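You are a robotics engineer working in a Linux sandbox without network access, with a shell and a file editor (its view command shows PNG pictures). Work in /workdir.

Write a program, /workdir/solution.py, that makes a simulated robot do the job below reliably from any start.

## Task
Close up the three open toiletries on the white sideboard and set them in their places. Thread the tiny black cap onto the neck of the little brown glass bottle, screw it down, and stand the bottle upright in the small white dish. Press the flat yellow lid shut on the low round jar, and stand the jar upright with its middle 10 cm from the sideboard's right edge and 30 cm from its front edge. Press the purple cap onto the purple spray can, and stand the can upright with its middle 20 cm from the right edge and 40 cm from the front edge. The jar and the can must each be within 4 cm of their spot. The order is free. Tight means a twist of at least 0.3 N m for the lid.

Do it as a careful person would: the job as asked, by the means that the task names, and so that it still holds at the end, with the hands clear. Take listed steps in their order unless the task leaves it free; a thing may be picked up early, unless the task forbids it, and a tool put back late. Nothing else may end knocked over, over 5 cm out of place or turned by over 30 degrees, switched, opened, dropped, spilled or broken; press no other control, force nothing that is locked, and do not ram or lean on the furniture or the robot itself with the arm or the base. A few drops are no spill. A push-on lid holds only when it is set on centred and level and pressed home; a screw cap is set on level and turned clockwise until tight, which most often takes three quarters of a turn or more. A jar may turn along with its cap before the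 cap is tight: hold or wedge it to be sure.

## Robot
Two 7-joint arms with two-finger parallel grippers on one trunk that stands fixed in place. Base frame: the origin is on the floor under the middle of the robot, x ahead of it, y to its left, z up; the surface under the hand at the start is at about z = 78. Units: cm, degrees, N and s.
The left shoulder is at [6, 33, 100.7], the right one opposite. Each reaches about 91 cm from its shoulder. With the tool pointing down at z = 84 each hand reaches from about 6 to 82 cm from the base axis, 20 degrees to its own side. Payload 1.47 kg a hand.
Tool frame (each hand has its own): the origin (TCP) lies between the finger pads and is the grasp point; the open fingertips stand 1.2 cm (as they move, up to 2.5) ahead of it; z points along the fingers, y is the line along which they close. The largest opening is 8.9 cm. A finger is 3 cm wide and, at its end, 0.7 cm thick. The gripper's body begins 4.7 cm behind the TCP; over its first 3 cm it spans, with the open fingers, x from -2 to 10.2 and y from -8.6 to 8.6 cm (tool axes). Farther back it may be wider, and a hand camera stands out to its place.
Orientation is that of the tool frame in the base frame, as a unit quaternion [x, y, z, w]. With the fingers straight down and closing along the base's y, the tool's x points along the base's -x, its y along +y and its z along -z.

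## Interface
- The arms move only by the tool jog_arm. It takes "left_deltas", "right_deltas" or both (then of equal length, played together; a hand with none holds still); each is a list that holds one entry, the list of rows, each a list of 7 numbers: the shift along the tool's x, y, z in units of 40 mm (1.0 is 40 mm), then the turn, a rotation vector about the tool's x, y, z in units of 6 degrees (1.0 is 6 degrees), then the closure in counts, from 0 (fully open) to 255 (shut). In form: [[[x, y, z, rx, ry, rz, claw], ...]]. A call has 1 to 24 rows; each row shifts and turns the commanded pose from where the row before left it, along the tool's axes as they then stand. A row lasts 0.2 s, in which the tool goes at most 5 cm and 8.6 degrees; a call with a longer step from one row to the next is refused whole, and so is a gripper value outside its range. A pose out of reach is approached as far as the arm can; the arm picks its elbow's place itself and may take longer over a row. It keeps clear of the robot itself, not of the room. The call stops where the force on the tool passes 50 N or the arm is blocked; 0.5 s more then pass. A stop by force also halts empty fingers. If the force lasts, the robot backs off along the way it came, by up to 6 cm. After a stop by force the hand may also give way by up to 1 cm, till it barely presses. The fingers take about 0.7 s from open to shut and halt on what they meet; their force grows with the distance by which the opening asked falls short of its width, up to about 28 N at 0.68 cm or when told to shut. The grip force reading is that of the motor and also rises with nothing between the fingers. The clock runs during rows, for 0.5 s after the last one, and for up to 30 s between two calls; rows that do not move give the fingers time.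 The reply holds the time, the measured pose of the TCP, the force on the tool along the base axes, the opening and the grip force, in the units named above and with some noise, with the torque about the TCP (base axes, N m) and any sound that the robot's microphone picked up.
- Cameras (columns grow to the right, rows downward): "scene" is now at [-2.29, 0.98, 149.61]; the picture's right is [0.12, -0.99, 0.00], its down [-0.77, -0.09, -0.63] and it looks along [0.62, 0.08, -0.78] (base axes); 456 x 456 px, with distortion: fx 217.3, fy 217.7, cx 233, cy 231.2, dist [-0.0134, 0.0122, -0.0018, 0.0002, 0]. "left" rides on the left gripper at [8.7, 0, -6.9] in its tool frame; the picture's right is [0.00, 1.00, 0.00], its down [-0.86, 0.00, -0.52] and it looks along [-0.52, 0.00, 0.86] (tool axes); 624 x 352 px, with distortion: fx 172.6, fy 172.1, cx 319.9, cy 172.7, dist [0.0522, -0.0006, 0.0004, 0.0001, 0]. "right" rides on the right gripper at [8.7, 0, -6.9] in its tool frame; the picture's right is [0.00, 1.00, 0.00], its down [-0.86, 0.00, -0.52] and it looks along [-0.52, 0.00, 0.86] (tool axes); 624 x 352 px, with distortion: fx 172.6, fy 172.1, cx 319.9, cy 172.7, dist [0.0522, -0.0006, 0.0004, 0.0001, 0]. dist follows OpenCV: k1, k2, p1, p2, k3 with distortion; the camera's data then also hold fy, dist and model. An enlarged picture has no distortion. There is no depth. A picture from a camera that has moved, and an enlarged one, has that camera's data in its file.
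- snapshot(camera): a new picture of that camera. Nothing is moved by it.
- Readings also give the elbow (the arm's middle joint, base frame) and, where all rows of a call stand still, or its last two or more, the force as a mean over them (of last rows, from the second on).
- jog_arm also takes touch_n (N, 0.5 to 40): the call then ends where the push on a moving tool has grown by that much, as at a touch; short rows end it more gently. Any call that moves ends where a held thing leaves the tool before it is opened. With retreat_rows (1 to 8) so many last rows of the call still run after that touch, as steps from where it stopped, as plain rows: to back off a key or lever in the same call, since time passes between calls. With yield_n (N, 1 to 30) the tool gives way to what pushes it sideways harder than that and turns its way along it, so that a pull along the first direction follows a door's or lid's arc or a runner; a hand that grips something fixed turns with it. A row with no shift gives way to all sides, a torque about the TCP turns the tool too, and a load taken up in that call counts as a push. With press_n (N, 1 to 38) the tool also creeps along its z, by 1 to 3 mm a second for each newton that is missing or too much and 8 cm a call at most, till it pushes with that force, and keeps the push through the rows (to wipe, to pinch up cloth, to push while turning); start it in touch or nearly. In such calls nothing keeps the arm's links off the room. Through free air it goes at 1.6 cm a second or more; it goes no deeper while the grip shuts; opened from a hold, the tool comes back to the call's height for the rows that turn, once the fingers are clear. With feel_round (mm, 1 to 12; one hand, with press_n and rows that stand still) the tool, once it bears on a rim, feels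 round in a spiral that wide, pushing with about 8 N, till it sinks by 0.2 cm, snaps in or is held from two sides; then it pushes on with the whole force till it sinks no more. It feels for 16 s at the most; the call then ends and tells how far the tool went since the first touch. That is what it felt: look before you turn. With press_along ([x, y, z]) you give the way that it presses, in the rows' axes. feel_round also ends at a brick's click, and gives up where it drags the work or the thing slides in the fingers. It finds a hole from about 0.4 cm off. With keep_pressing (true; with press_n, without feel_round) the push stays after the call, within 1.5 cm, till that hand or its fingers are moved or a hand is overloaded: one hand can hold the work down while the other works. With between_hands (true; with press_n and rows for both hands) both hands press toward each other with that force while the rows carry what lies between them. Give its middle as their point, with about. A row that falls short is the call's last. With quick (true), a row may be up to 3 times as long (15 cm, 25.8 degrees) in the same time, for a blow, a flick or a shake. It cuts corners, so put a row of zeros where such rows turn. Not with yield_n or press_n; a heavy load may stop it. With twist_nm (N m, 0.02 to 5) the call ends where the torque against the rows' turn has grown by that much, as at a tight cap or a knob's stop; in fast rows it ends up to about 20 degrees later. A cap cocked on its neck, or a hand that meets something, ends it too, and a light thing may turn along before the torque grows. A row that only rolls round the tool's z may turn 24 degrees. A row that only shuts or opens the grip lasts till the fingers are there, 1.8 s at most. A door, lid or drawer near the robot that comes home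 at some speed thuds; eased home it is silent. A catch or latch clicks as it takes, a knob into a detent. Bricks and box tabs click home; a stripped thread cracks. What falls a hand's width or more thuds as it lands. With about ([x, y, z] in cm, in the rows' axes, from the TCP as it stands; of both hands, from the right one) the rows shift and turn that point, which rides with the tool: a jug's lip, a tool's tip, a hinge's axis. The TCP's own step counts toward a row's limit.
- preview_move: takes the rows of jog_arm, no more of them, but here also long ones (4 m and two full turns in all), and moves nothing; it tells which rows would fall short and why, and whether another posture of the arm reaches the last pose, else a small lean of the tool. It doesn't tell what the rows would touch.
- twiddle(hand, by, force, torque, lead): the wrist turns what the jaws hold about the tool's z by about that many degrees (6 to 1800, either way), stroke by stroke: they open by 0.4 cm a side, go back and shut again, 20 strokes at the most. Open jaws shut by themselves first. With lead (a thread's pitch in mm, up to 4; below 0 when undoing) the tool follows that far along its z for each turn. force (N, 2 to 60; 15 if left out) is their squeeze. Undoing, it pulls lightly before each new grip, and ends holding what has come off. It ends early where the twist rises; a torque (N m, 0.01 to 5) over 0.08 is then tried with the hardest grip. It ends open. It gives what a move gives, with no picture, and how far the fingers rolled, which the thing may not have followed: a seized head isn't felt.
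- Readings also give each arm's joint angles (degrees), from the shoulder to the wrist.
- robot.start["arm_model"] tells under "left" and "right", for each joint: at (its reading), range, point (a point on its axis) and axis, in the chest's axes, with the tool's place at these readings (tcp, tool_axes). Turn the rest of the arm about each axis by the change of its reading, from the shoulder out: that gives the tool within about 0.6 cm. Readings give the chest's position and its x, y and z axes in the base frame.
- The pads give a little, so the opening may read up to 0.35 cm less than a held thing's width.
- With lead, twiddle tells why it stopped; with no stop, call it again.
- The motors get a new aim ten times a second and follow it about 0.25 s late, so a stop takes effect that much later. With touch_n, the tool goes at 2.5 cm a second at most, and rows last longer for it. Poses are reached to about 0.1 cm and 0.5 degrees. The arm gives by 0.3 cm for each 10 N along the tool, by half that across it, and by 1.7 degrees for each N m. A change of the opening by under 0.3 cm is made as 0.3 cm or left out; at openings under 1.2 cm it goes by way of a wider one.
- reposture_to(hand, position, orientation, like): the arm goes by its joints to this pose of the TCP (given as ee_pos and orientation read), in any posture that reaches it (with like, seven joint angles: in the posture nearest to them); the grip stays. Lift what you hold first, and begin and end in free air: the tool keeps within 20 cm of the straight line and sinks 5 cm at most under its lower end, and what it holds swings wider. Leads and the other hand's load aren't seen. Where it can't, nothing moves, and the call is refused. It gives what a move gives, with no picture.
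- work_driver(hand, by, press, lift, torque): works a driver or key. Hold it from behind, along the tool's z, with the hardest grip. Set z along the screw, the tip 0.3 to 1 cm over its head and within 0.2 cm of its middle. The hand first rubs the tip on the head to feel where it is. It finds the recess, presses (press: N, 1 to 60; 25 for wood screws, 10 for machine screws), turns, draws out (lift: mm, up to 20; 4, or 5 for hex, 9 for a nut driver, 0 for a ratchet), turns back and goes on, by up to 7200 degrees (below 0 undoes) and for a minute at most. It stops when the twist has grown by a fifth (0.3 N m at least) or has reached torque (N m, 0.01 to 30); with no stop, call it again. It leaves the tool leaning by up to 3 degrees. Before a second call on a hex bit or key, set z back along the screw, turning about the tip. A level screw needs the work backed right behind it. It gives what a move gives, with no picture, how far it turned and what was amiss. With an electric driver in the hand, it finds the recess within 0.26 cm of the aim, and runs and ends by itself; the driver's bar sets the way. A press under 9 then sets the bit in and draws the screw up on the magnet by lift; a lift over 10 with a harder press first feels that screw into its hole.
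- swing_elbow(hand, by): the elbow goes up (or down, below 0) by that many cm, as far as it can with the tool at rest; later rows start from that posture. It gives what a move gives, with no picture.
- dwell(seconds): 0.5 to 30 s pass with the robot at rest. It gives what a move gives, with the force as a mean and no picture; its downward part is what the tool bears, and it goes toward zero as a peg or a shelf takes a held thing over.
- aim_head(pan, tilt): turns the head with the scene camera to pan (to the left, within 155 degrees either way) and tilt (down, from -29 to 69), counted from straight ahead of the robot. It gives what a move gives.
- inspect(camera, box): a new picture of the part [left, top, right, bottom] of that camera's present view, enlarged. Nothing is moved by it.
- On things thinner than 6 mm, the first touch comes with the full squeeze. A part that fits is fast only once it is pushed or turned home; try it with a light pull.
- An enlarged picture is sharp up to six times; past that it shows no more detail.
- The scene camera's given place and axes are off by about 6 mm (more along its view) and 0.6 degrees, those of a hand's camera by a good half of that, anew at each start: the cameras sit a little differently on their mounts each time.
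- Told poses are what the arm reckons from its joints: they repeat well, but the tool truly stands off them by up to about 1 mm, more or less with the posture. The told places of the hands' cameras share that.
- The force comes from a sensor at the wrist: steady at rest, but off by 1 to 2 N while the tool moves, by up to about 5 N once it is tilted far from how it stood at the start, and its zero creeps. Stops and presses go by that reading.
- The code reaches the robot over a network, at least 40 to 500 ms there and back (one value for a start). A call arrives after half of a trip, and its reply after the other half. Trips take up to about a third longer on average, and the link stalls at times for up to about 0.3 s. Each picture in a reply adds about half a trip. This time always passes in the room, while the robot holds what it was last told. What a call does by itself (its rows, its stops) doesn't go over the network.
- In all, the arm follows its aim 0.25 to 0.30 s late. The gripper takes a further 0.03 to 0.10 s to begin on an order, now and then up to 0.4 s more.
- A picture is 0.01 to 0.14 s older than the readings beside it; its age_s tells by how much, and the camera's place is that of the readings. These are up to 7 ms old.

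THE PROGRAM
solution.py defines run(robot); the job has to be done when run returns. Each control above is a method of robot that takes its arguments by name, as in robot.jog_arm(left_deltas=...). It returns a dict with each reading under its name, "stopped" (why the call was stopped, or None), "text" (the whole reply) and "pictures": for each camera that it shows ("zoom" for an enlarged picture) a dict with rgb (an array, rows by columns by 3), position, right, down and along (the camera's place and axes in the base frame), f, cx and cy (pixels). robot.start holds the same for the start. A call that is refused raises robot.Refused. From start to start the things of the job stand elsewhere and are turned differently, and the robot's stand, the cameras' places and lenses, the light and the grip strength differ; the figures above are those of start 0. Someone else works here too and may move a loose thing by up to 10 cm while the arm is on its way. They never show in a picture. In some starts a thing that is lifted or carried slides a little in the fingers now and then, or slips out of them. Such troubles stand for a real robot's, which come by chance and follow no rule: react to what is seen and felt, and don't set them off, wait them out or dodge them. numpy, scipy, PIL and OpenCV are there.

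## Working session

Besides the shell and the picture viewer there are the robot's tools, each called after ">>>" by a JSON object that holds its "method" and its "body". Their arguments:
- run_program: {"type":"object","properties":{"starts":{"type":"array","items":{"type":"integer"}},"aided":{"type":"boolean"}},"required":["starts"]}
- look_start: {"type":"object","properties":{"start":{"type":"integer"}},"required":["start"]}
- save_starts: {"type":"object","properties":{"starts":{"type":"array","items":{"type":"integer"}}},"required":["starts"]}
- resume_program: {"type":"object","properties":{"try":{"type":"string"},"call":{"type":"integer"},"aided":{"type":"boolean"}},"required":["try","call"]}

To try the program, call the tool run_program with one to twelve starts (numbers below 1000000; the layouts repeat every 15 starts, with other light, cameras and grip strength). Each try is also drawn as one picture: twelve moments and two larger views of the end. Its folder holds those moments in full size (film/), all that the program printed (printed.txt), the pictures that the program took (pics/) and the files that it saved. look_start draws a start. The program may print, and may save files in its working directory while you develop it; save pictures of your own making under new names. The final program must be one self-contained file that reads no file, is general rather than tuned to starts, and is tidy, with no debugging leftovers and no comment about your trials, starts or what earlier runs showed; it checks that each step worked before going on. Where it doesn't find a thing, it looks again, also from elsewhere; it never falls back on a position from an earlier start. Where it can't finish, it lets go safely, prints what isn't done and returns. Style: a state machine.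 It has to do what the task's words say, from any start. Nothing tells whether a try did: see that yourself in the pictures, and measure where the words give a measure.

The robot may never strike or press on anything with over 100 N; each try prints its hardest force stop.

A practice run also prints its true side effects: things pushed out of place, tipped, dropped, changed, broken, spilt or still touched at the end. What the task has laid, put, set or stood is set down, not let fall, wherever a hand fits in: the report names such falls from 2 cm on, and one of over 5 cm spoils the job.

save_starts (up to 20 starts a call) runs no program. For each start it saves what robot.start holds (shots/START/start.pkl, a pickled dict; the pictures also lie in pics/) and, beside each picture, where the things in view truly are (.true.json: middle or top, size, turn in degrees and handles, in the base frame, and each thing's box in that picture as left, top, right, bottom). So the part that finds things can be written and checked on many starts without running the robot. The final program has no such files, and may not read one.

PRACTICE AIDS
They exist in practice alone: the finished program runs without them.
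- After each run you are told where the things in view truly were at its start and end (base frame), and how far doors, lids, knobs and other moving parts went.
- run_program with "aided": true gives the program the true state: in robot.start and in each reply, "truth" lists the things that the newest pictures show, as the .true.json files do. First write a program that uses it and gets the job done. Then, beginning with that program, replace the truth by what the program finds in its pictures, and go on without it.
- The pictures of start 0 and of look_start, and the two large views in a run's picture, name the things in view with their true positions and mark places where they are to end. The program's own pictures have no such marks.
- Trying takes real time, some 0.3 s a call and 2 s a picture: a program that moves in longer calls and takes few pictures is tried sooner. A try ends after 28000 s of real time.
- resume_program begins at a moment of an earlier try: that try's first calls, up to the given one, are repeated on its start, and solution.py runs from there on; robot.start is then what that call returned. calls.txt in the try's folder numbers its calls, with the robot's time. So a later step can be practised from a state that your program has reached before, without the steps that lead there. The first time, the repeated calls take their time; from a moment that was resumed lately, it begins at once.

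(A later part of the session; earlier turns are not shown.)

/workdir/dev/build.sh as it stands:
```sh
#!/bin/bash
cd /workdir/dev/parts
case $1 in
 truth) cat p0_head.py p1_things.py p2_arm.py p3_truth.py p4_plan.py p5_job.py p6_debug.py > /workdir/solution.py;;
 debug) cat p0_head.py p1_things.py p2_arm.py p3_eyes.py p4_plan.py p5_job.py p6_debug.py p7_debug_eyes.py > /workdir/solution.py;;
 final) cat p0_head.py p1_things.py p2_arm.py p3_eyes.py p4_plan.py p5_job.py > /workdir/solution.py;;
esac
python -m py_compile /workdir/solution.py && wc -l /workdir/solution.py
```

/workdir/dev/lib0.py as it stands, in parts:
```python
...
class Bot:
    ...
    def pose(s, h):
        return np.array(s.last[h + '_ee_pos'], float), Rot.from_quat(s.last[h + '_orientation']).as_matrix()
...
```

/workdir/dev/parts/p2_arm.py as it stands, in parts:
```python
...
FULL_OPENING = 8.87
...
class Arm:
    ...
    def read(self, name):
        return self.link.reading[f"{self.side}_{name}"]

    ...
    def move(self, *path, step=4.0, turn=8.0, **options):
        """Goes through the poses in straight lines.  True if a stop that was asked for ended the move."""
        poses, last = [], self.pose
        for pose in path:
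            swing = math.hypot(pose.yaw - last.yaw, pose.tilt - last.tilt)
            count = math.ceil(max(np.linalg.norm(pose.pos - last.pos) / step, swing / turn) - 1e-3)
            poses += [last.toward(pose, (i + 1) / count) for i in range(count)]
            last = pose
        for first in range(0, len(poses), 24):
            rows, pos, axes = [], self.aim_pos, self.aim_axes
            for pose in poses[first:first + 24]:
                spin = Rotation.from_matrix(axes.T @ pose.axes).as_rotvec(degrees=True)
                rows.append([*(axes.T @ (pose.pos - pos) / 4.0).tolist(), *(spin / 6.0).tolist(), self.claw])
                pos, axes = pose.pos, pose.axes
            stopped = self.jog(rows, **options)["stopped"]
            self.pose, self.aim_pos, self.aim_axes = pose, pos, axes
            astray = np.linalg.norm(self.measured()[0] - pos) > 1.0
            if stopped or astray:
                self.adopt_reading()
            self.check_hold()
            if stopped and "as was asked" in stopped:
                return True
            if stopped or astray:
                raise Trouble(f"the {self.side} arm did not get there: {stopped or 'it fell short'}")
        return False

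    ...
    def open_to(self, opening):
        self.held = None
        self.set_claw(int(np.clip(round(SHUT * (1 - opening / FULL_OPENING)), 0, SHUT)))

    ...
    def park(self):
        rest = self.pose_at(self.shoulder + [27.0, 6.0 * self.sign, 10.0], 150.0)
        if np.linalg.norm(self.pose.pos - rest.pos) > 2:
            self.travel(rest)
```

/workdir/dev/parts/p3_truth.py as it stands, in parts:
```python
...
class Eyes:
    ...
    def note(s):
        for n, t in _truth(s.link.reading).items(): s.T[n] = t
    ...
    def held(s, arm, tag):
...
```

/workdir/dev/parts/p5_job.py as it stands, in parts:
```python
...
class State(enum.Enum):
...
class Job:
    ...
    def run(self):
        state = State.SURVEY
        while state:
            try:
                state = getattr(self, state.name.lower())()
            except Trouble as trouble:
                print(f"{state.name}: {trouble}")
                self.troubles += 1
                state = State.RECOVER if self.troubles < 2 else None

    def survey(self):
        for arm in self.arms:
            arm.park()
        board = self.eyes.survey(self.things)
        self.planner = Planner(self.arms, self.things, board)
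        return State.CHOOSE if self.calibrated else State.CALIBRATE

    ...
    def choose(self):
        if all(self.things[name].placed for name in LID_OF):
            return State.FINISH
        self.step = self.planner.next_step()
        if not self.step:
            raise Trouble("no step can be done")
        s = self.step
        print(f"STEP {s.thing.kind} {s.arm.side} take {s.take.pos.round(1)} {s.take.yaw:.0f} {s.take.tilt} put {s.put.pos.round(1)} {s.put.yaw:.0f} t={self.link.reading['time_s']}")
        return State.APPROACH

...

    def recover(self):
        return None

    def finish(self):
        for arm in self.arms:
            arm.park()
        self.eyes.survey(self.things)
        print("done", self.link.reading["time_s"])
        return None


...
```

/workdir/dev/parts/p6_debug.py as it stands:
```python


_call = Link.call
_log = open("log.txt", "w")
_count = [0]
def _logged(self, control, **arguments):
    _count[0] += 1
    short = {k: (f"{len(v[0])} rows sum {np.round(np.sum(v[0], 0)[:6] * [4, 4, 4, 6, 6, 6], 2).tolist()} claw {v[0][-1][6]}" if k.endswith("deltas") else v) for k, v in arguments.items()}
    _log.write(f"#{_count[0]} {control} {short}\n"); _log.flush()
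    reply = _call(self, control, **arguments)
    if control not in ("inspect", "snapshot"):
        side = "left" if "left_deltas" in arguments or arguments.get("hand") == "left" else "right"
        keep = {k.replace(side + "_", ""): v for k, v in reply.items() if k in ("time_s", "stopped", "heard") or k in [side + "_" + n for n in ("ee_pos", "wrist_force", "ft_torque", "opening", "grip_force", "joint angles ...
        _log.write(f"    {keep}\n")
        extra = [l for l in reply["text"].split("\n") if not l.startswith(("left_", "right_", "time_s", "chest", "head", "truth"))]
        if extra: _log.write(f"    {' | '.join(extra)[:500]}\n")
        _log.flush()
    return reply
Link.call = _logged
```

>>> {"method": "run_program", "body": {"starts": [0,1,2,3], "aided": true}}

```text
start 0: the program ran to its end; ended at 168 s after 94 calls; force stops 0; side effects: none; picture: runs/013_start0/film.png
truly, at the start (base frame, cm): oil dropper bottle middle [59.1, 6.8, 82.0], turned 58.0 degrees; trinket dish middle [89.4, 16.0, 79.2], turned -151.0 degrees; body butter jar middle [59.4, -11.3, 80.5], turned 25.0 degrees; white sideboard top top [68.0, 45.0, 78.0], turned -90.0 degrees; hair spray can middle [46.3, 27.9, 85.7], turned 94.0 degrees; lid middle [46.0, -10.0, 78.5], turned -90.0 degrees; lid middle [47.0, 5.0, 78.9], turned -90.0 degrees; lid middle [46.0, 20.0, 80.1], turned -90.0 degrees
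truly, at the end (base frame, cm): oil dropper bottle middle [59.1, 6.8, 82.0], turned 58.0 degrees; trinket dish middle [89.4, 16.0, 79.2], turned -151.0 degrees; body butter jar middle [64.8, -20.0, 80.5], turned 15.0 degrees; white sideboard top top [68.0, 45.0, 78.0], turned -90.0 degrees; hair spray can middle [46.7, 30.0, 85.7], turned 97.0 degrees; lid middle [43.9, 25.4, 80.1], turned 7.0 degrees; lid middle [47.0, 5.0, 78.9], turned -90.0 degrees; hairbrush middle [72.4, 34.0, 79.6], turned 1.0 degrees; sideboard top drawer middle [54.2, 45.2, 64.0], slid to 0.0 (shut 0.0, open 40.0); hair clump middle [79.6, 34.2, 81.4]; tail comb middle [39.5, -57.0, 75.9], turned -82.0 degrees; hairbrush middle [71.3, 48.6, 79.6], turned 9.0 degrees; hair clump middle [78.5, 49.8, 81.6]
truly, parts that move: sideboard right door turns from 0 (shut) to 88 (open) degrees: 0 at the start, 0 to 0 on the way, 0 at the end; sideboard top drawer slides from 0 (shut) to 400 (open) mm: 0 at the start, 0 to 0 on the way, 0 at the end
STEP yellow lid right take [ 46. -10.  80.] -150 0.0 put [ 59.4 -11.3  84.3] -158 t=79.1
  route [([46.0, -10.0, 81.4], -150), ([48.8, -11.1, 81.4], -154), ([51.6, -12.2, 81.4], -158), ([51.6, -12.2, 86.9], -158), ([54.3, -13.4, 86.9], -158), ([54.3, -13.4, 86.9], -158)]
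  lid rests at [-0.03  0.05  0.59]
  press 15 [0.02 0.03 0.02]  snap [0.0, -0.7, 1.3]
STEP closed jar right take [ 59.4 -11.2  82.4] -158 0.0 put [ 64.8 -20.   82.4] -168 t=107.4
  route [([59.4, -11.2, 83.8], -158), ([62.0, -15.6, 83.8], -163), ([64.7, -20.0, 83.8], -168), ([64.7, -20.0, 83.8], -168), ([64.7, -20.0, 83.8], -168), ([64.7, -20.0, 83.8], -168)]
  down at [-0.03  0.02  0.01]
STEP can left take [46.3 27.9 90.1] 173 0.0 put [46.8 30.  90.1] 176 t=125.5
  route [([46.3, 27.9, 91.5], 173), ([46.5, 29.0, 91.5], 174), ([46.7, 30.0, 91.5], 176), ([46.7, 30.0, 91.5], 176), ([46.7, 30.0, 91.5], 176), ([46.7, 30.0, 91.5], 176)]
  down at [-0.06 -0.01 -0.01]
STEP purple cap left take [46.  20.  81.4] 87 0.0 put [46.7 30.  93.7] 176 t=148.2
  route [([46.0, 20.0, 90.9], 87), ([45.7, 20.9, 90.9], 131), ([45.5, 21.7, 90.9], 176), ([45.5, 21.7, 98.3], 176), ([42.7, 30.3, 98.3], 176), ([42.7, 30.3, 98.3], 176)]
CARRY: the purple cap left the fingers

start 1: the program ran to its end; ended at 355 s after 168 calls; force stops 0; side effects: essential oil is still touched; essential oil/cap is still touched; picture: runs/013_start1/film.png
truly, at the start (base frame, cm): oil dropper bottle middle [73.1, -14.4, 82.0], turned -65.0 degrees; trinket dish middle [77.6, 1.2, 79.2], turned -102.0 degrees; body butter jar middle [65.3, -13.2, 80.5], turned 26.0 degrees; white sideboard top top [73.0, 40.0, 78.0], turned -90.0 degrees; hair spray can middle [46.4, 23.3, 85.7], turned -162.0 degrees; lid middle [51.0, 15.0, 80.1], turned -90.0 degrees; lid middle [52.0, 0.0, 78.9], turned -90.0 degrees; lid middle [51.0, -15.0, 78.5], turned -90.0 degrees
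truly, at the end (base frame, cm): oil dropper bottle middle [57.6, -7.9, 82.0], turned -25.0 degrees; trinket dish middle [77.6, 1.2, 79.2], turned -102.0 degrees; body butter jar middle [69.9, -25.1, 80.5], turned 15.0 degrees; white sideboard top top [73.0, 40.0, 78.0], turned -90.0 degrees; hair spray can middle [79.8, -14.9, 85.7], turned 158.0 degrees; lid middle [57.6, -7.9, 85.5], turned -161.0 degrees; lid middle [69.9, -25.1, 82.8], turned -105.0 degrees; lid middle [79.8, -14.9, 92.4], turned -92.0 degrees; sideboard right door middle [40.2, -6.6, 45.9], turned to 0.0 degrees (shut 0.0, open 88.0); hairbrush middle [77.4, 29.0, 79.6], turned 1.0 degrees
truly, parts that move: sideboard right door turns from 0 (shut) to 88 (open) degrees: 0 at the start, 0 to 0 on the way, 0 at the end; sideboard top drawer slides from 0 (shut) to 400 (open) mm: 0 at the start, 0 to 0 on the way, 0 at the end
 98.3], 167), ([42.6, 24.2, 98.3], 167), ([42.6, 24.2, 98.3], 167)]
  lid rests at [0.03 0.   0.07]
  press 15 [ 0.06 -0.04 -0.06]  snap [-0.1, 0.0, 0.5]
STEP closed can right take [46.2 23.  91.1] -126 -25.0 put [ 79.5 -15.1  91.1] -166 t=132.4
  route [([46.2, 23.0, 94.7], -126), ([66.6, 7.3, 94.7], -146), ([79.5, -15.1, 94.7], -166), ([79.5, -15.1, 94.7], -166), ([79.5, -15.1, 94.7], -166), ([79.5, -15.1, 92.5], -166)]
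  down at [ 0.05  0.09 -0.02]
STEP yellow lid right take [ 51. -15.  80.] -158 0.0 put [ 65.3 -13.2  84.3] -162 t=169.9
  route [([51.0, -15.0, 81.3], -158), ([54.1, -15.0, 81.3], -160), ([57.1, -15.0, 81.3], -162), ([57.1, -15.0, 86.8], -162), ([60.1, -14.9, 86.8], -162), ([60.1, -14.9, 86.8], -162)]
  lid rests at [-0.02  0.04  0.14]
  press 15 [0.08 0.11 0.04]  snap [0.1, 0.4, 0.7]
STEP closed jar right take [ 65.2 -13.2  82.4] -162 -15.0 put [ 69.7 -25.   82.4] -173 t=202.7
  route [([65.2, -13.2, 83.8], -162), ([67.4, -19.1, 83.8], -167), ([69.7, -25.0, 83.8], -173), ([69.7, -25.0, 83.8], -173), ([69.7, -25.0, 83.8], -173), ([69.7, -25.0, 83.8], -173)]
  down at [ 0.03 -0.05 -0.  ]
STEP bottle right take [ 72.3 -14.2  82.7] -194 -55.0 put [57.1 -8.4 82.7] -154 t=225.6
  route [([72.3, -14.2, 84.1], -194), ([64.7, -11.3, 84.1], -174), ([57.0, -8.4, 84.1], -154), ([57.0, -8.4, 84.1], -154), ([57.0, -8.4, 84.1], -154), ([57.0, -8.4, 84.1], -154)]
  down at [-0.03  0.03 -0.01]
STEP black cap right take [52.   0.  80.8] -99 0.0 put [57.8 -8.  87.4] -270 t=252.6
  route [([52.0, 0.0, 82.2], -99), ([45.4, -12.0, 82.2], -185), ([57.8, -17.9, 82.2], -270), ([57.8, -17.9, 84.8], -270), ([57.8, -17.9, 84.8], -270), ([57.8, -17.9, 84.8], -270)]
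  SLID view black cap [ 0.17  0.03 -0.04] tilt 0 2.36
  lid rests at [-0.04  0.01  0.28]
  stroke 30 [0.   0.   0.12] [0.0, 0.0, 0.0] [-1.0, 1.4, 2.7] False  snap                                                          
  stroke 90 [0.   0.   0.04] [-0.09, 0.04, 0.01] [-0.2, 0.4, -0.1] False  snap                                                               
  stroke 150 [0.   0.   0.04] [-0.1, 0.06, 0.0] [0.0, 0.0, -0.3] False  snap                                                                    
  stroke 210 [0.   0.   0.04] [-0.04, 0.11, 0.01] [-0.4, 0.0, 2.4] False  snap                                                                         
SCREW_CAP: the right arm did not get there: stopped in row 14 (right hand): the torque grew by the amount asked; the commanded pose is now the measured one

start 2: the program ran to its end; ended at 302 s after 168 calls; force stops 0; side effects: essential oil is still touched; essential oil/cap is still touched; picture: runs/013_start2/film.png
truly, at the start (base frame, cm): oil dropper bottle middle [47.6, 14.9, 82.0], turned 150.0 degrees; trinket dish middle [71.7, 17.1, 79.2], turned -165.0 degrees; body butter jar middle [54.8, -6.7, 80.5], turned -125.0 degrees; white sideboard top top [63.0, 45.0, 78.0], turned -90.0 degrees; hair spray can middle [56.4, 22.6, 85.7], turned 94.0 degrees; lid middle [41.0, 20.0, 80.1], turned -90.0 degrees; lid middle [42.0, 5.0, 78.9], turned -90.0 degrees; lid middle [41.0, -10.0, 78.5], turned -90.0 degrees; hairbrush middle [67.4, 34.0, 79.6], turned 1.0 degrees
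truly, at the end (base frame, cm): oil dropper bottle middle [47.5, 8.8, 82.0], turned 166.0 degrees; trinket dish middle [71.7, 17.1, 79.2], turned -165.0 degrees; body butter jar middle [59.8, -20.0, 80.5], turned -140.0 degrees; white sideboard top top [63.0, 45.0, 78.0], turned -90.0 degrees; hair spray can middle [69.9, -10.1, 85.7], turned 67.0 degrees; lid middle [47.4, 8.8, 85.5], turned -89.0 degrees; lid middle [69.9, -10.1, 92.4], turned 117.0 degrees; lid middle [59.8, -20.0, 82.8], turned -110.0 degrees; hairbrush middle [67.4, 34.0, 79.6], turned 1.0 degrees; hair clump middle [74.6, 34.2, 81.4]; sideboard top drawer middle [49.2, 45.2, 64.0], slid to 0.0 (shut 0.0, open 40.0); sideboard right door middle [30.2, -1.6, 45.9], turned to 0.0 degrees (shut 0.0, open 88.0); hairbrush middle [66.3, 48.6, 79.6], turned 9.0 degrees
truly, parts that move: sideboard right door turns from 0 (shut) to 88 (open) degrees: 0 at the start, 0 to 0 on the way, 0 at the end; sideboard top drawer slides from 0 (shut) to 400 (open) mm: 0 at the start, 0 to 0 on the way, 0 at the end
], 168), ([52.5, 23.4, 98.4], 168), ([52.5, 23.4, 98.4], 168)]
  lid rests at [ 0.01 -0.02  0.08]
  press 15 [ 0.06  0.02 -0.05]  snap [-0.1, -0.3, 0.4]
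STEP closed can right take [56.1 22.3 91.1] -132 -25.0 put [ 69.5 -10.1  91.1] -160 t=113.6
  route [([56.1, 22.3, 92.5], -132), ([62.7, 6.1, 92.5], -146), ([69.3, -10.2, 92.5], -160), ([69.3, -10.2, 92.5], -160), ([69.3, -10.2, 92.5], -160), ([69.3, -10.2, 92.5], -160)]
  SLID carried can [-0.67  0.05  1.63] tilt 1 4.77
  down at [-0.05  0.05  1.78]
STEP yellow lid right take [ 41. -10.  80.] -147 0.0 put [54.8 -6.7 84.3] -152 t=139.6
  route [([41.0, -10.0, 81.3], -147), ([44.0, -9.8, 81.3], -149), ([47.0, -9.5, 81.3], -152), ([47.0, -9.5, 86.8], -152), ([50.0, -9.3, 86.8], -152), ([50.0, -9.3, 86.8], -152)]
  lid rests at [0.08 0.01 0.61]
  press 15 [ 0.08  0.01 -0.79]  snap [-3.0, -3.2, 14.3]
STEP closed jar right take [54.9 -6.6 82.4] -152 0.0 put [ 59.8 -20.   82.4] -166 t=165.3
  route [([54.9, -6.6, 83.8], -152), ([52.6, -15.0, 83.8], -159), ([59.7, -20.0, 83.8], -166), ([59.7, -20.0, 83.8], -166), ([59.7, -20.0, 83.8], -166), ([59.7, -20.0, 83.8], -166)]
  down at [-0.04  0.03  0.03]
STEP bottle left take [47.6 14.9 83.1] 156 0.0 put [47.8  9.  83.1] 180 t=182.8
  route [([47.6, 14.9, 84.5], 156), ([47.6, 11.9, 84.5], 168), ([47.6, 9.0, 84.5], 180), ([47.6, 9.0, 84.5], 180), ([47.6, 9.0, 84.5], 180), ([47.6, 9.0, 84.5], 180)]
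  down at [-0.09  0.04  0.02]
STEP black cap right take [42.   5.  80.8] -178 0.0 put [47.7  9.  87.4] -270 t=206.2
  route [([42.0, 5.0, 82.2], -178), ([41.3, -1.4, 82.2], -178), ([47.7, -0.9, 82.2], -270), ([47.7, -0.9, 84.8], -270), ([47.7, -0.9, 84.8], -270), ([47.7, -0.9, 84.8], -270)]
  lid rests at [-0.1  -0.06  1.38]
  feel None [-0.2  -0.28  0.25]
  stroke 30 [0.   0.   0.09] [0.0, 0.06, 0.03] [0.3, -1.7, 11.0] False  snap                                                           
  stroke 90 [0.   0.   0.04] [0.13, -0.01, 0.03] [4.0, 0.0, 0.8] False  snap                                                                
  stroke 150 [0.   0.   0.04] [0.08, -0.12, 0.03] [3.5, 0.2, 0.8] False  snap                                                                     
  stroke 210 [0.   0.   0.04] [0.14, -0.04, 0.03] [4.6, 0.4, -0.1] False  snap                                                                          
SCREW_CAP: the right arm did not get there: stopped in row 15 (right hand): the torque grew by the amount asked; the commanded pose is now the measured one

start 3: the program ran to its end; ended at 328 s after 170 calls; force stops 0; side effects: essential oil is still touched; essential oil/cap is still touched; picture: runs/013_start3/film.png
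truly, at the start (base frame, cm): oil dropper bottle middle [61.0, 6.1, 82.0], turned -155.0 degrees; trinket dish middle [77.3, -4.3, 79.2], turned 4.0 degrees; body butter jar middle [62.5, -17.6, 80.5], turned -180.0 degrees; white sideboard top top [73.0, 40.0, 78.0], turned -90.0 degrees; hair spray can middle [52.3, 24.2, 85.7], turned 50.0 degrees; lid middle [51.0, 15.0, 80.1], turned -90.0 degrees; lid middle [51.0, -15.0, 78.5], turned -90.0 degrees; lid middle [52.0, 0.0, 78.9], turned -90.0 degrees
truly, at the end (base frame, cm): oil dropper bottle middle [57.6, 7.2, 82.0], turned -164.0 degrees; trinket dish middle [77.3, -4.3, 79.2], turned 4.0 degrees; body butter jar middle [69.7, -25.1, 80.5], turned 172.0 degrees; hair spray can middle [79.8, -15.1, 85.7], turned 13.0 degrees; lid middle [57.6, 7.2, 85.5], turned -94.0 degrees; hairbrush middle [77.4, 29.0, 79.6], turned 1.0 degrees; lid middle [79.8, -15.1, 92.4], turned -71.0 degrees; hair clump middle [84.6, 29.2, 81.4]; lid middle [69.7, -25.1, 82.8], turned -104.0 degrees; sideboard top drawer middle [59.2, 40.2, 64.0], slid to 0.0 (shut 0.0, open 40.0); hairbrush middle [76.3, 43.6, 79.6], turned 9.0 degrees; sideboard right door middle [40.2, -6.6, 45.9], turned to 0.0 degrees (shut 0.0, open 88.0); hair clump middle [83.5, 44.8, 81.6]
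truly, parts that move: sideboard right door turns from 0 (shut) to 88 (open) degrees: 0 at the start, 0 to 0 on the way, 0 at the end; sideboard top drawer slides from 0 (shut) to 400 (open) mm: 0 at the start, 0 to 0 on the way, 0 at the end
[0.09 0.04 0.04]
  press 15 [ 0.2   0.01 -0.06]  snap [0.5, 0.5, -0.3]
STEP closed can right take [52.1 23.9 91.1] -129 -25.0 put [ 79.5 -15.1  91.1] -166 t=120.6
  route [([52.1, 23.9, 94.4], -129), ([69.8, 7.3, 94.4], -148), ([79.3, -15.1, 94.4], -166), ([79.3, -15.1, 94.4], -166), ([79.3, -15.1, 94.4], -166), ([79.3, -15.1, 92.2], -166)]
  down at [ 0.    0.02 -0.02]
STEP yellow lid right take [ 51. -15.  80.] -158 0.0 put [ 62.5 -17.6  84.3] -165 t=151.7
  route [([51.0, -15.0, 81.4], -158), ([52.8, -16.2, 81.4], -161), ([54.7, -17.4, 81.4], -165), ([54.7, -17.4, 86.9], -165), ([57.2, -19.1, 86.9], -165), ([57.2, -19.1, 86.9], -165)]
  lid rests at [-0.12  0.11  0.56]
  press 15 [-0.01  0.14  0.03]  snap [0.2, -0.2, 0.0]
STEP closed jar right take [ 62.5 -17.5  82.4] -165 0.0 put [ 69.8 -25.   82.4] -173 t=181.6
  route [([62.5, -17.5, 83.8], -165), ([66.1, -21.3, 83.8], -169), ([69.7, -25.0, 83.8], -173), ([69.7, -25.0, 83.8], -173), ([69.7, -25.0, 83.8], -173), ([69.7, -25.0, 83.8], -173)]
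  down at [-0.05 -0.08 -0.02]
STEP bottle left take [61.   6.1 83.1] 154 0.0 put [57.8  7.  83.1] 153 t=201.1
  route [([61.0, 6.1, 84.4], 154), ([59.3, 6.6, 84.4], 154), ([57.7, 7.1, 84.4], 153), ([57.7, 7.1, 84.4], 153), ([57.7, 7.1, 84.4], 153), ([57.7, 7.1, 84.4], 153)]
  down at [-0.03  0.11 -0.02]
STEP black cap right take [52.   0.  80.8] -174 0.0 put [57.7  7.  87.4] -270 t=226.0
  route [([52.0, 0.0, 82.3], -174), ([54.8, -1.6, 82.3], -222), ([57.7, -3.2, 82.3], -270), ([57.7, -3.2, 84.9], -270), ([57.7, -3.2, 84.9], -270), ([57.7, -3.2, 84.9], -270)]
  lid rests at [0.19 0.07 1.37]
  feel stopped in row 3 (right hand): it sank and bears again, or is held from two sides; the commanded pose is now the measured one [-0.11  0.05  0.22]
  stroke 30 [0.   0.   0.06] [0.04, 0.03, 0.04] [-3.9, 0.4, 3.3] False  snap                                                            
  stroke 90 [0.   0.   0.04] [0.0, 0.09, 0.03] [-2.1, -0.5, 2.9] False  snap                                                                 
  stroke 150 [0.   0.   0.04] [0.08, -0.01, 0.02] [-2.8, 0.7, 0.0] False  snap                                                                      
  stroke 210 [0.   0.   0.04] [0.05, 0.05, 0.03] [-2.0, 0.0, 2.6] False  snap                                                                           
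SCREW_CAP: the right arm did not get there: stopped in row 15 (right hand): the torque grew by the amount asked; the commanded pose is now the measured one
```

```bash
cd /workdir && tail -n 16 runs/013_start0/log.txt | cut -c1-420; grep -n -A3 "touch_n': 15" runs/013_start2/log.txt | cut -c1-400 | tail -8; tail -n 6 runs/013_start2/log.txt | cut -c1-420; grep -A2 feel_round runs/013_start2/log.txt | cut -c1-600
```

```text
    {'stopped': None, 'time_s': 154.8, 'ee_pos': [46.02, 19.99, 87.74], 'wrist_force': [0.7, 0.1, 0.1], 'ft_torque': [-0.01, 0.09, -0.01], 'opening': 7.16, 'grip_force': 0.0, 'joint angles': [28.7, -2.1, -10.6, 135.2, -0.7, 46.8, -74.6]}
    left joints allow a turn about the tool's z of: [100.0, -250.0]
#89 inspect {'camera': 'left', 'box': [266, 121, 370, 216]}
#90 jog_arm {'left_deltas': '13 rows sum [0.0, 0.0, 6.3, 0.0, 0.0, 0.0] claw 51', 'touch_n': 5}
    {'stopped': None, 'time_s': 158.3, 'ee_pos': [46.0, 19.98, 81.39], 'wrist_force': [0.2, -0.2, -0.2], 'ft_torque': [0.03, 0.03, 0.0], 'opening': 7.16, 'grip_force': 0.0, 'joint angles': [28.2, 5.8, -10.1, 138.5, 1.5, 35.8, -76.2]}
    left joints allow a turn about the tool's z of: [100.0, -250.0]
#91 jog_arm {'left_deltas': '1 rows sum [0.0, 0.0, 0.0, 0.0, 0.0, 0.0] claw 255'}
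    {'stopped': None, 'time_s': 160.0, 'ee_pos': [46.0, 19.97, 81.44], 'wrist_force': [0.1, -0.3, 0.0], 'mean force': [0.17, -0.2, 0.04], 'ft_torque': [0.04, 0.03, 0.0], 'opening': 4.61, 'grip_force': 27.1, 'joint angles': [28.2, 5.8, -10.0, 138.5, 1.5, 35.9, -76.2]}
    left joints allow a turn about the tool's z of: [100.0, -250.0]
#92 inspect {'camera': 'left', 'box': [242, 155, 392, 282]}
#93 jog_arm {'left_deltas': '10 rows sum [0.0, 0.0, -9.58, 0.0, 0.0, 0.0] claw 255'}
    {'stopped': None, 'time_s': 162.9, 'ee_pos': [45.95, 19.99, 91.01], 'wrist_force': [0.3, 0.0, -0.4], 'ft_torque': [0.0, 0.04, 0.0], 'opening': 4.52, 'grip_force': 26.1, 'joint angles': [27.8, -5.4, -9.5, 132.8, -1.3, 52.6, -74.1]}
    left joints allow a turn about the tool's z of: [100.0, -250.0]
#94 jog_arm {'left_deltas': '24 rows sum [-4.2, -7.27, -7.4, 0.0, 0.0, -88.79] claw 255'}
    {'stopped': 'stopped in row 24 (left hand): the held thing left the tool; the commanded pose is now the measured one', 'time_s': 168.3, 'ee_pos': [43.33, 28.17, 98.37], 'wrist_force': [0.4, -0.1, -0.4], 'ft_torque': [0.01, 0.07, 0.0], 'opening': 0.0, 'grip_force': 21.5, 'joint angles': [20.9, -19.1, -12.3, 133.0, -4.2, 65.7, 6.7], 'heard': 'thud'}
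    left joints allow a turn about the tool's z of: [230.0, -180.0] | heard: thud | stopped in row 24 (left hand): the held thing left the tool; the commanded pose is now the measured one
120-    {'stopped': "stopped in row 20 (left hand): the force on the tool changed by as much as was asked; the commanded pose now lies on the row's line, as far along as the tool got", 'time_s': 111.0, 'ee_pos': [56.43, 22.63, 93.73], 'wrist_force': [-0.1, -0.3, 0.4], 'ft_torque': [-0.07, -0.05, -0.01], 'opening': 4.8, 'grip_force': 27.9, 'joint angles': [-12.1, 10.8, 25.3, 110.0, -5.3, 60.0, 3.9]
121-    left joints allow a turn about the tool's z of: [180.0, -170.0] | heard: snap | stopped in row 20 (left hand): the force on the tool changed by as much as was asked; the commanded pose now lies on the row's line, as far along as the tool got
122-#55 jog_arm {'left_deltas': '1 rows sum [0.0, 0.0, 0.0, 0.0, 0.0, 0.0] claw 51'}
--
202:#89 jog_arm {'right_deltas': '24 rows sum [0.0, -0.0, 1.4, 0.08, -0.0, -0.0] claw 255', 'touch_n': 15}
203-    {'stopped': None, 'time_s': 162.5, 'ee_pos': [54.99, -6.51, 84.24], 'wrist_force': [-3.0, -3.2, 14.3], 'ft_torque': [0.09, -0.1, -0.01], 'opening': 7.08, 'grip_force': 27.6, 'joint angles': [-7.7, 31.0, 41.3, 105.4, -25.7, 52.6, 17.3], 'heard': 'snap'}
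204-    right joints allow a turn about the tool's z of: [170.0, -210.0] | heard: snap
205-#90 jog_arm {'right_deltas': '1 rows sum [0.0, 0.0, 0.0, 0.0, 0.0, 0.0] claw 0'}
#167 jog_arm {'right_deltas': '1 rows sum [0.0, 0.0, 0.1, 0.0, 0.0, 0.0] claw 255'}
    {'stopped': None, 'time_s': 297.6, 'ee_pos': [47.43, 9.12, 87.1], 'wrist_force': [2.2, 0.2, 1.5], 'ft_torque': [0.14, 0.0, 0.02], 'opening': 2.31, 'grip_force': 27.6, 'joint angles': [-84.8, -55.5, 107.3, 90.5, 54.2, 75.9, 75.1]}
    right joints allow a turn about the tool's z of: [100.0, -270.0]
#168 jog_arm {'right_deltas': '15 rows sum [0.0, 0.0, 0.06, 0.0, 0.0, 60.0] claw 255', 'twist_nm': 0.42}
    {'stopped': 'stopped in row 15 (right hand): the torque grew by the amount asked; the commanded pose is now the measured one', 'time_s': 302.3, 'ee_pos': [47.48, 9.0, 87.07], 'wrist_force': [1.4, -0.1, 0.7], 'ft_torque': [0.09, -0.03, -0.04], 'opening': 2.31, 'grip_force': 28.1, 'joint angles': [-82.8, -61.3, 100.9, 90.6, 61.0, 80.2, 129.4]}
    right joints allow a turn about the tool's z of: [50.0, -330.0] | stopped in row 15 (right hand): the torque grew by the amount asked; the commanded pose is now the measured one
#145 jog_arm {'right_deltas': '3 rows sum [0.0, 0.0, 0.0, 0.0, 0.0, 0.0] claw 255', 'press_n': 8, 'feel_round': 3}
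    {'stopped': None, 'time_s': 261.5, 'ee_pos': [47.4, 8.83, 87.6], 'wrist_force': [1.6, 0.6, 8.9], 'mean force': [0.82, -0.71, 7.72], 'ft_torque': [0.01, -0.05, 0.03], 'opening': 2.37, 'grip_force': 28.0, 'joint angles': [-83.2, -56.1, 105.1, 91.8, 55.7, 76.1, 103.5]}
    right joints allow a turn about the tool's z of: [70.0, -310.0] | the right tool went since the first touch: [-0.11, -0.18, 0.0]
```

View /workdir/runs/013_start0/film.png

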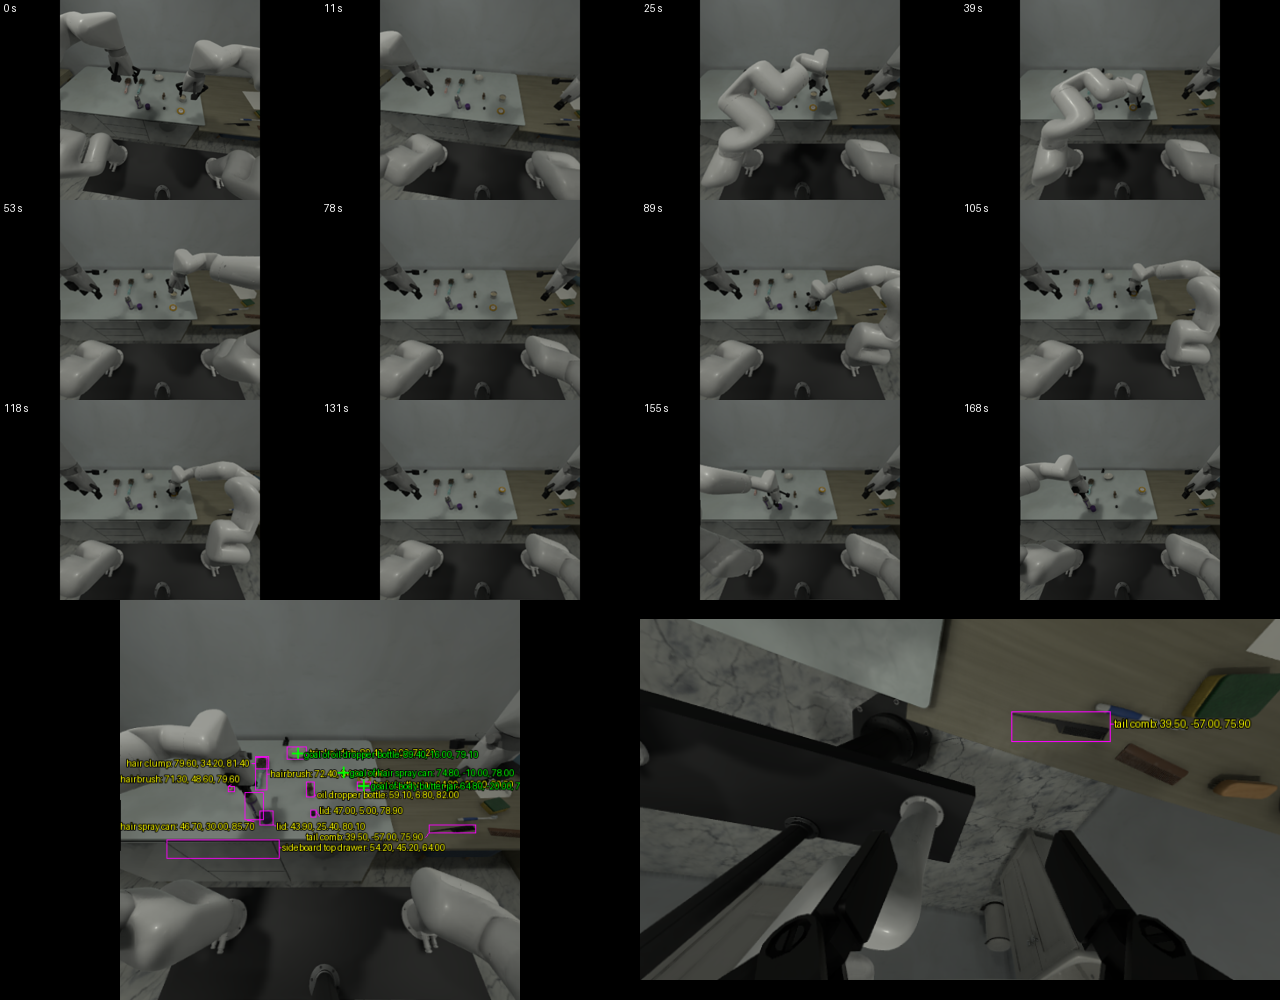

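```bash
cd /workdir && python - <<'EOF'
p='dev/parts/p2_arm.py'; s=open(p).read()
s=s.replace('''if stopped and "as was asked" in stopped:''','''if stopped and "asked" in stopped:''')
open(p,'w').write(s)
p='dev/parts/p5_job.py'; s=open(p).read()
s=s.replace("self.troubles < 2","self.troubles < 6")
s=s.replace('''    def recover(self):
        return None
''','''    def recover(self):
        for arm in self.arms[::-1]:
            if arm.held and arm.held.name == "bottle" and abs(arm.pose.tilt) > 70:
                arm.open_to(6)
            elif arm.held:
                return None
            arm.open_to(FULL_OPENING if arm.read("opening") > 1 else 3)
            arm.park()
        return State.SURVEY
''')
s=s.replace('print(f"STEP','note(f"STEP').replace('print("  ','note("  ')
s=s.replace('''        board = self.eyes.survey(self.things)
''','''        board = self.eyes.survey(self.things)
        if self.troubles: print({n: (self.eyes.T[n]["centre"], self.eyes.T[n]["tilt"]) for n in self.things if self.eyes.T[n]["tilt"] > 5 or n == self.step.thing.name})
''')
open(p,'w').write(s)
p='dev/parts/p6_debug.py'; s=open(p).read()
s+='''def note(*a):
    _log.write("@ " + " ".join(str(x) for x in a) + "\\n"); _log.flush()
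'''
open(p,'w').write(s)
EOF
dev/build.sh truth
```

```text
843 /workdir/solution.py
```

>>> {"method": "run_program", "body": {"starts": [0,4,5,6,7,8], "aided": true}}

```text
start 0: the program ran to its end; ended at 362 s after 201 calls; force stops 0; side effects: essential oil is still touched; picture: runs/014_start0/film.png
truly, at the start (base frame, cm): oil dropper bottle middle [59.1, 6.8, 82.0], turned 58.0 degrees; trinket dish middle [89.4, 16.0, 79.2], turned -151.0 degrees; body butter jar middle [59.4, -11.3, 80.5], turned 25.0 degrees; white sideboard top top [68.0, 45.0, 78.0], turned -90.0 degrees; hair spray can middle [46.3, 27.9, 85.7], turned 94.0 degrees; lid middle [46.0, -10.0, 78.5], turned -90.0 degrees; lid middle [47.0, 5.0, 78.9], turned -90.0 degrees; lid middle [46.0, 20.0, 80.1], turned -90.0 degrees
truly, at the end (base frame, cm): oil dropper bottle middle [84.3, 13.0, 85.0], turned 68.0 degrees; trinket dish middle [89.4, 16.0, 79.2], turned -151.0 degrees; body butter jar middle [64.8, -20.0, 80.5], turned 15.0 degrees; white sideboard top top [68.0, 45.0, 78.0], turned -90.0 degrees; hair spray can middle [74.7, -9.7, 85.7], turned 58.0 degrees; lid middle [84.2, 13.0, 88.5], turned -74.0 degrees; hair clump middle [79.6, 34.2, 81.4]; hairbrush middle [72.4, 34.0, 79.6], turned 1.0 degrees; lid middle [74.7, -9.7, 92.4], turned -70.0 degrees; hair clump middle [78.5, 49.8, 81.6]; hairbrush middle [71.3, 48.6, 79.6], turned 9.0 degrees; lid middle [64.8, -20.0, 82.8], turned -108.0 degrees; tail comb middle [39.5, -57.0, 75.9], turned -82.0 degrees
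truly, parts that move: sideboard right door turns from 0 (shut) to 88 (open) degrees: 0 at the start, 0 to 0 on the way, 0 at the end; sideboard top drawer slides from 0 (shut) to 400 (open) mm: 0 at the start, 0 to 0 on the way, 0 at the end
CARRY: the left arm did not get there: it fell short

start 4: the program ran to its end; ended at 340 s after 200 calls; force stops 0; side effects: none; picture: runs/014_start4/film.png
truly, at the start (base frame, cm): oil dropper bottle middle [28.9, 3.3, 82.0], turned -70.0 degrees; trinket dish middle [80.7, 10.0, 79.2], turned 115.0 degrees; body butter jar middle [48.2, -7.9, 80.5], turned 93.0 degrees; white sideboard top top [58.0, 45.0, 78.0], turned -90.0 degrees; hair spray can middle [48.2, 13.5, 85.7], turned -55.0 degrees; lid middle [36.0, 20.0, 80.1], turned -90.0 degrees; lid middle [36.0, -10.0, 78.5], turned -90.0 degrees; lid middle [37.0, 5.0, 78.9], turned -90.0 degrees; hairbrush middle [62.4, 34.0, 79.6], turned 1.0 degrees; hair clump middle [69.6, 34.2, 81.4]
truly, at the end (base frame, cm): oil dropper bottle middle [81.0, 9.6, 82.8], turned -50.0 degrees; trinket dish middle [80.7, 10.0, 79.2], turned 115.0 degrees; body butter jar middle [54.8, -20.1, 80.5], turned 77.0 degrees; white sideboard top top [58.0, 45.0, 78.0], turned -90.0 degrees; hair spray can middle [64.8, -9.9, 85.7], turned -82.0 degrees; lid middle [54.8, -20.1, 82.8], turned -112.0 degrees; tail comb middle [29.5, -57.0, 75.9], turned -82.0 degrees
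truly, parts that move: sideboard right door turns from 0 (shut) to 88 (open) degrees: 0 at the start, 0 to 0 on the way, 0 at the end; sideboard top drawer slides from 0 (shut) to 400 (open) mm: 0 at the start, 0 to 0 on the way, 0 at the end
done 339.7

start 5: the program ran to its end; ended at 367 s after 195 calls; force stops 0; side effects: none; picture: runs/014_start5/film.png
truly, at the start (base frame, cm): oil dropper bottle middle [59.6, 20.3, 82.0], turned 152.0 degrees; trinket dish middle [73.0, 17.8, 79.2], turned 7.0 degrees; body butter jar middle [47.2, -12.9, 80.5], turned -19.0 degrees; white sideboard top top [58.0, 45.0, 78.0], turned -90.0 degrees; hair spray can middle [43.9, 10.1, 85.7], turned 106.0 degrees; lid middle [36.0, -10.0, 78.5], turned -90.0 degrees; lid middle [36.0, 20.0, 80.1], turned -90.0 degrees; lid middle [37.0, 5.0, 78.9], turned -90.0 degrees
truly, at the end (base frame, cm): oil dropper bottle middle [73.2, 17.4, 82.8], turned 153.0 degrees; trinket dish middle [73.0, 17.8, 79.2], turned 7.0 degrees; body butter jar middle [54.8, -20.0, 80.5], turned -30.0 degrees; white sideboard top top [58.0, 45.0, 78.0], turned -90.0 degrees; hair spray can middle [64.9, -9.8, 85.7], turned 79.0 degrees; lid middle [54.8, -20.0, 82.8], turned -112.0 degrees; tail comb middle [29.5, -57.0, 75.9], turned -82.0 degrees
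truly, parts that move: sideboard right door turns from 0 (shut) to 88 (open) degrees: 0 at the start, 0 to 0 on the way, 0 at the end; sideboard top drawer slides from 0 (shut) to 400 (open) mm: 0 at the start, 0 to 0 on the way, 0 at the end
done 366.0

start 6: the program ran to its end; ended at 383 s after 194 calls; force stops 0; side effects: none; picture: runs/014_start6/film.png
truly, at the start (base frame, cm): oil dropper bottle middle [58.0, 11.1, 82.0], turned -149.0 degrees; trinket dish middle [81.4, 5.9, 79.2], turned -159.0 degrees; body butter jar middle [58.7, -7.8, 80.5], turned -33.0 degrees; hair spray can middle [53.9, 23.4, 85.7], turned -25.0 degrees; lid middle [46.0, 20.0, 80.1], turned -90.0 degrees; lid middle [46.0, -10.0, 78.5], turned -90.0 degrees; lid middle [47.0, 5.0, 78.9], turned -90.0 degrees
truly, at the end (base frame, cm): oil dropper bottle middle [81.5, 5.7, 82.8], turned -126.0 degrees; trinket dish middle [81.4, 5.9, 79.2], turned -159.0 degrees; body butter jar middle [64.6, -20.0, 80.5], turned -46.0 degrees; white sideboard top top [68.0, 45.0, 78.0], turned -90.0 degrees; hair spray can middle [75.0, -10.0, 85.7], turned -56.0 degrees; tail comb middle [39.5, -57.0, 75.9], turned -82.0 degrees
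truly, parts that move: sideboard right door turns from 0 (shut) to 88 (open) degrees: 0 at the start, 0 to 0 on the way, 0 at the end; sideboard top drawer slides from 0 (shut) to 400 (open) mm: 0 at the start, 0 to 0 on the way, 0 at the end
done 381.8

start 7: the program ran to its end; ended at 363 s after 200 calls; force stops 0; side effects: none; picture: runs/014_start7/film.png
truly, at the start (base frame, cm): oil dropper bottle middle [56.7, 3.5, 82.0], turned -157.0 degrees; trinket dish middle [86.7, -2.1, 79.2], turned 2.0 degrees; body butter jar middle [57.0, -14.0, 80.5], turned -150.0 degrees; white sideboard top top [68.0, 40.0, 78.0], turned -90.0 degrees; hair spray can middle [69.3, 12.7, 85.7], turned -3.0 degrees; lid middle [46.0, 15.0, 80.1], turned -90.0 degrees; lid middle [46.0, -15.0, 78.5], turned -90.0 degrees; lid middle [47.0, 0.0, 78.9], turned -90.0 degrees
truly, at the end (base frame, cm): oil dropper bottle middle [86.7, -1.7, 82.8], turned 161.0 degrees; trinket dish middle [86.7, -2.1, 79.2], turned 2.0 degrees; body butter jar middle [64.7, -25.0, 80.5], turned -163.0 degrees; white sideboard top top [68.0, 40.0, 78.0], turned -90.0 degrees; hair spray can middle [74.9, -15.1, 85.7], turned -27.0 degrees; tail comb middle [39.5, -62.0, 75.9], turned -82.0 degrees; lid middle [64.7, -25.0, 82.8], turned -107.0 degrees
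truly, parts that move: sideboard right door turns from 0 (shut) to 88 (open) degrees: 0 at the start, 0 to 0 on the way, 0 at the end; sideboard top drawer slides from 0 (shut) to 400 (open) mm: 0 at the start, 0 to 0 on the way, 0 at the end
  SLID carried black cap [-0.08  0.03 -0.17] tilt 0 2.31
done 362.2

start 8: the program ran to its end; ended at 436 s after 196 calls; force stops 0; side effects: none; picture: runs/014_start8/film.png
truly, at the start (base frame, cm): oil dropper bottle middle [64.1, 10.3, 82.0], turned 26.0 degrees; trinket dish middle [77.2, 16.9, 79.2], turned -20.0 degrees; body butter jar middle [58.8, -6.8, 80.5], turned 60.0 degrees; white sideboard top top [68.0, 45.0, 78.0], turned -90.0 degrees; hair spray can middle [55.8, 16.6, 85.7], turned 164.0 degrees; lid middle [46.0, 20.0, 80.1], turned -90.0 degrees; lid middle [47.0, 5.0, 78.9], turned -90.0 degrees; lid middle [46.0, -10.0, 78.5], turned -90.0 degrees
truly, at the end (base frame, cm): oil dropper bottle middle [77.3, 16.6, 82.8], turned 32.0 degrees; trinket dish middle [77.2, 16.9, 79.2], turned -20.0 degrees; body butter jar middle [64.8, -20.0, 80.5], turned 48.0 degrees; white sideboard top top [68.0, 45.0, 78.0], turned -90.0 degrees; hair spray can middle [74.8, -9.5, 85.7], turned 137.0 degrees; tail comb middle [39.5, -57.0, 75.9], turned -82.0 degrees
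truly, parts that move: sideboard right door turns from 0 (shut) to 88 (open) degrees: 0 at the start, 0 to 0 on the way, 0 at the end; sideboard top drawer slides from 0 (shut) to 400 (open) mm: 0 at the start, 0 to 0 on the way, 0 at the end
  SLID lifted can [-0.59  0.01  1.61] tilt 1 4.8
  SLID carried can [-0.5   0.08  1.55] tilt 1 4.8
  SLID carried bottle [-0.02  0.05  0.23] tilt 0 3.08
  SLID carried black cap [ 0.05 -0.   -0.17] tilt 0 2.32
done 433.9
```

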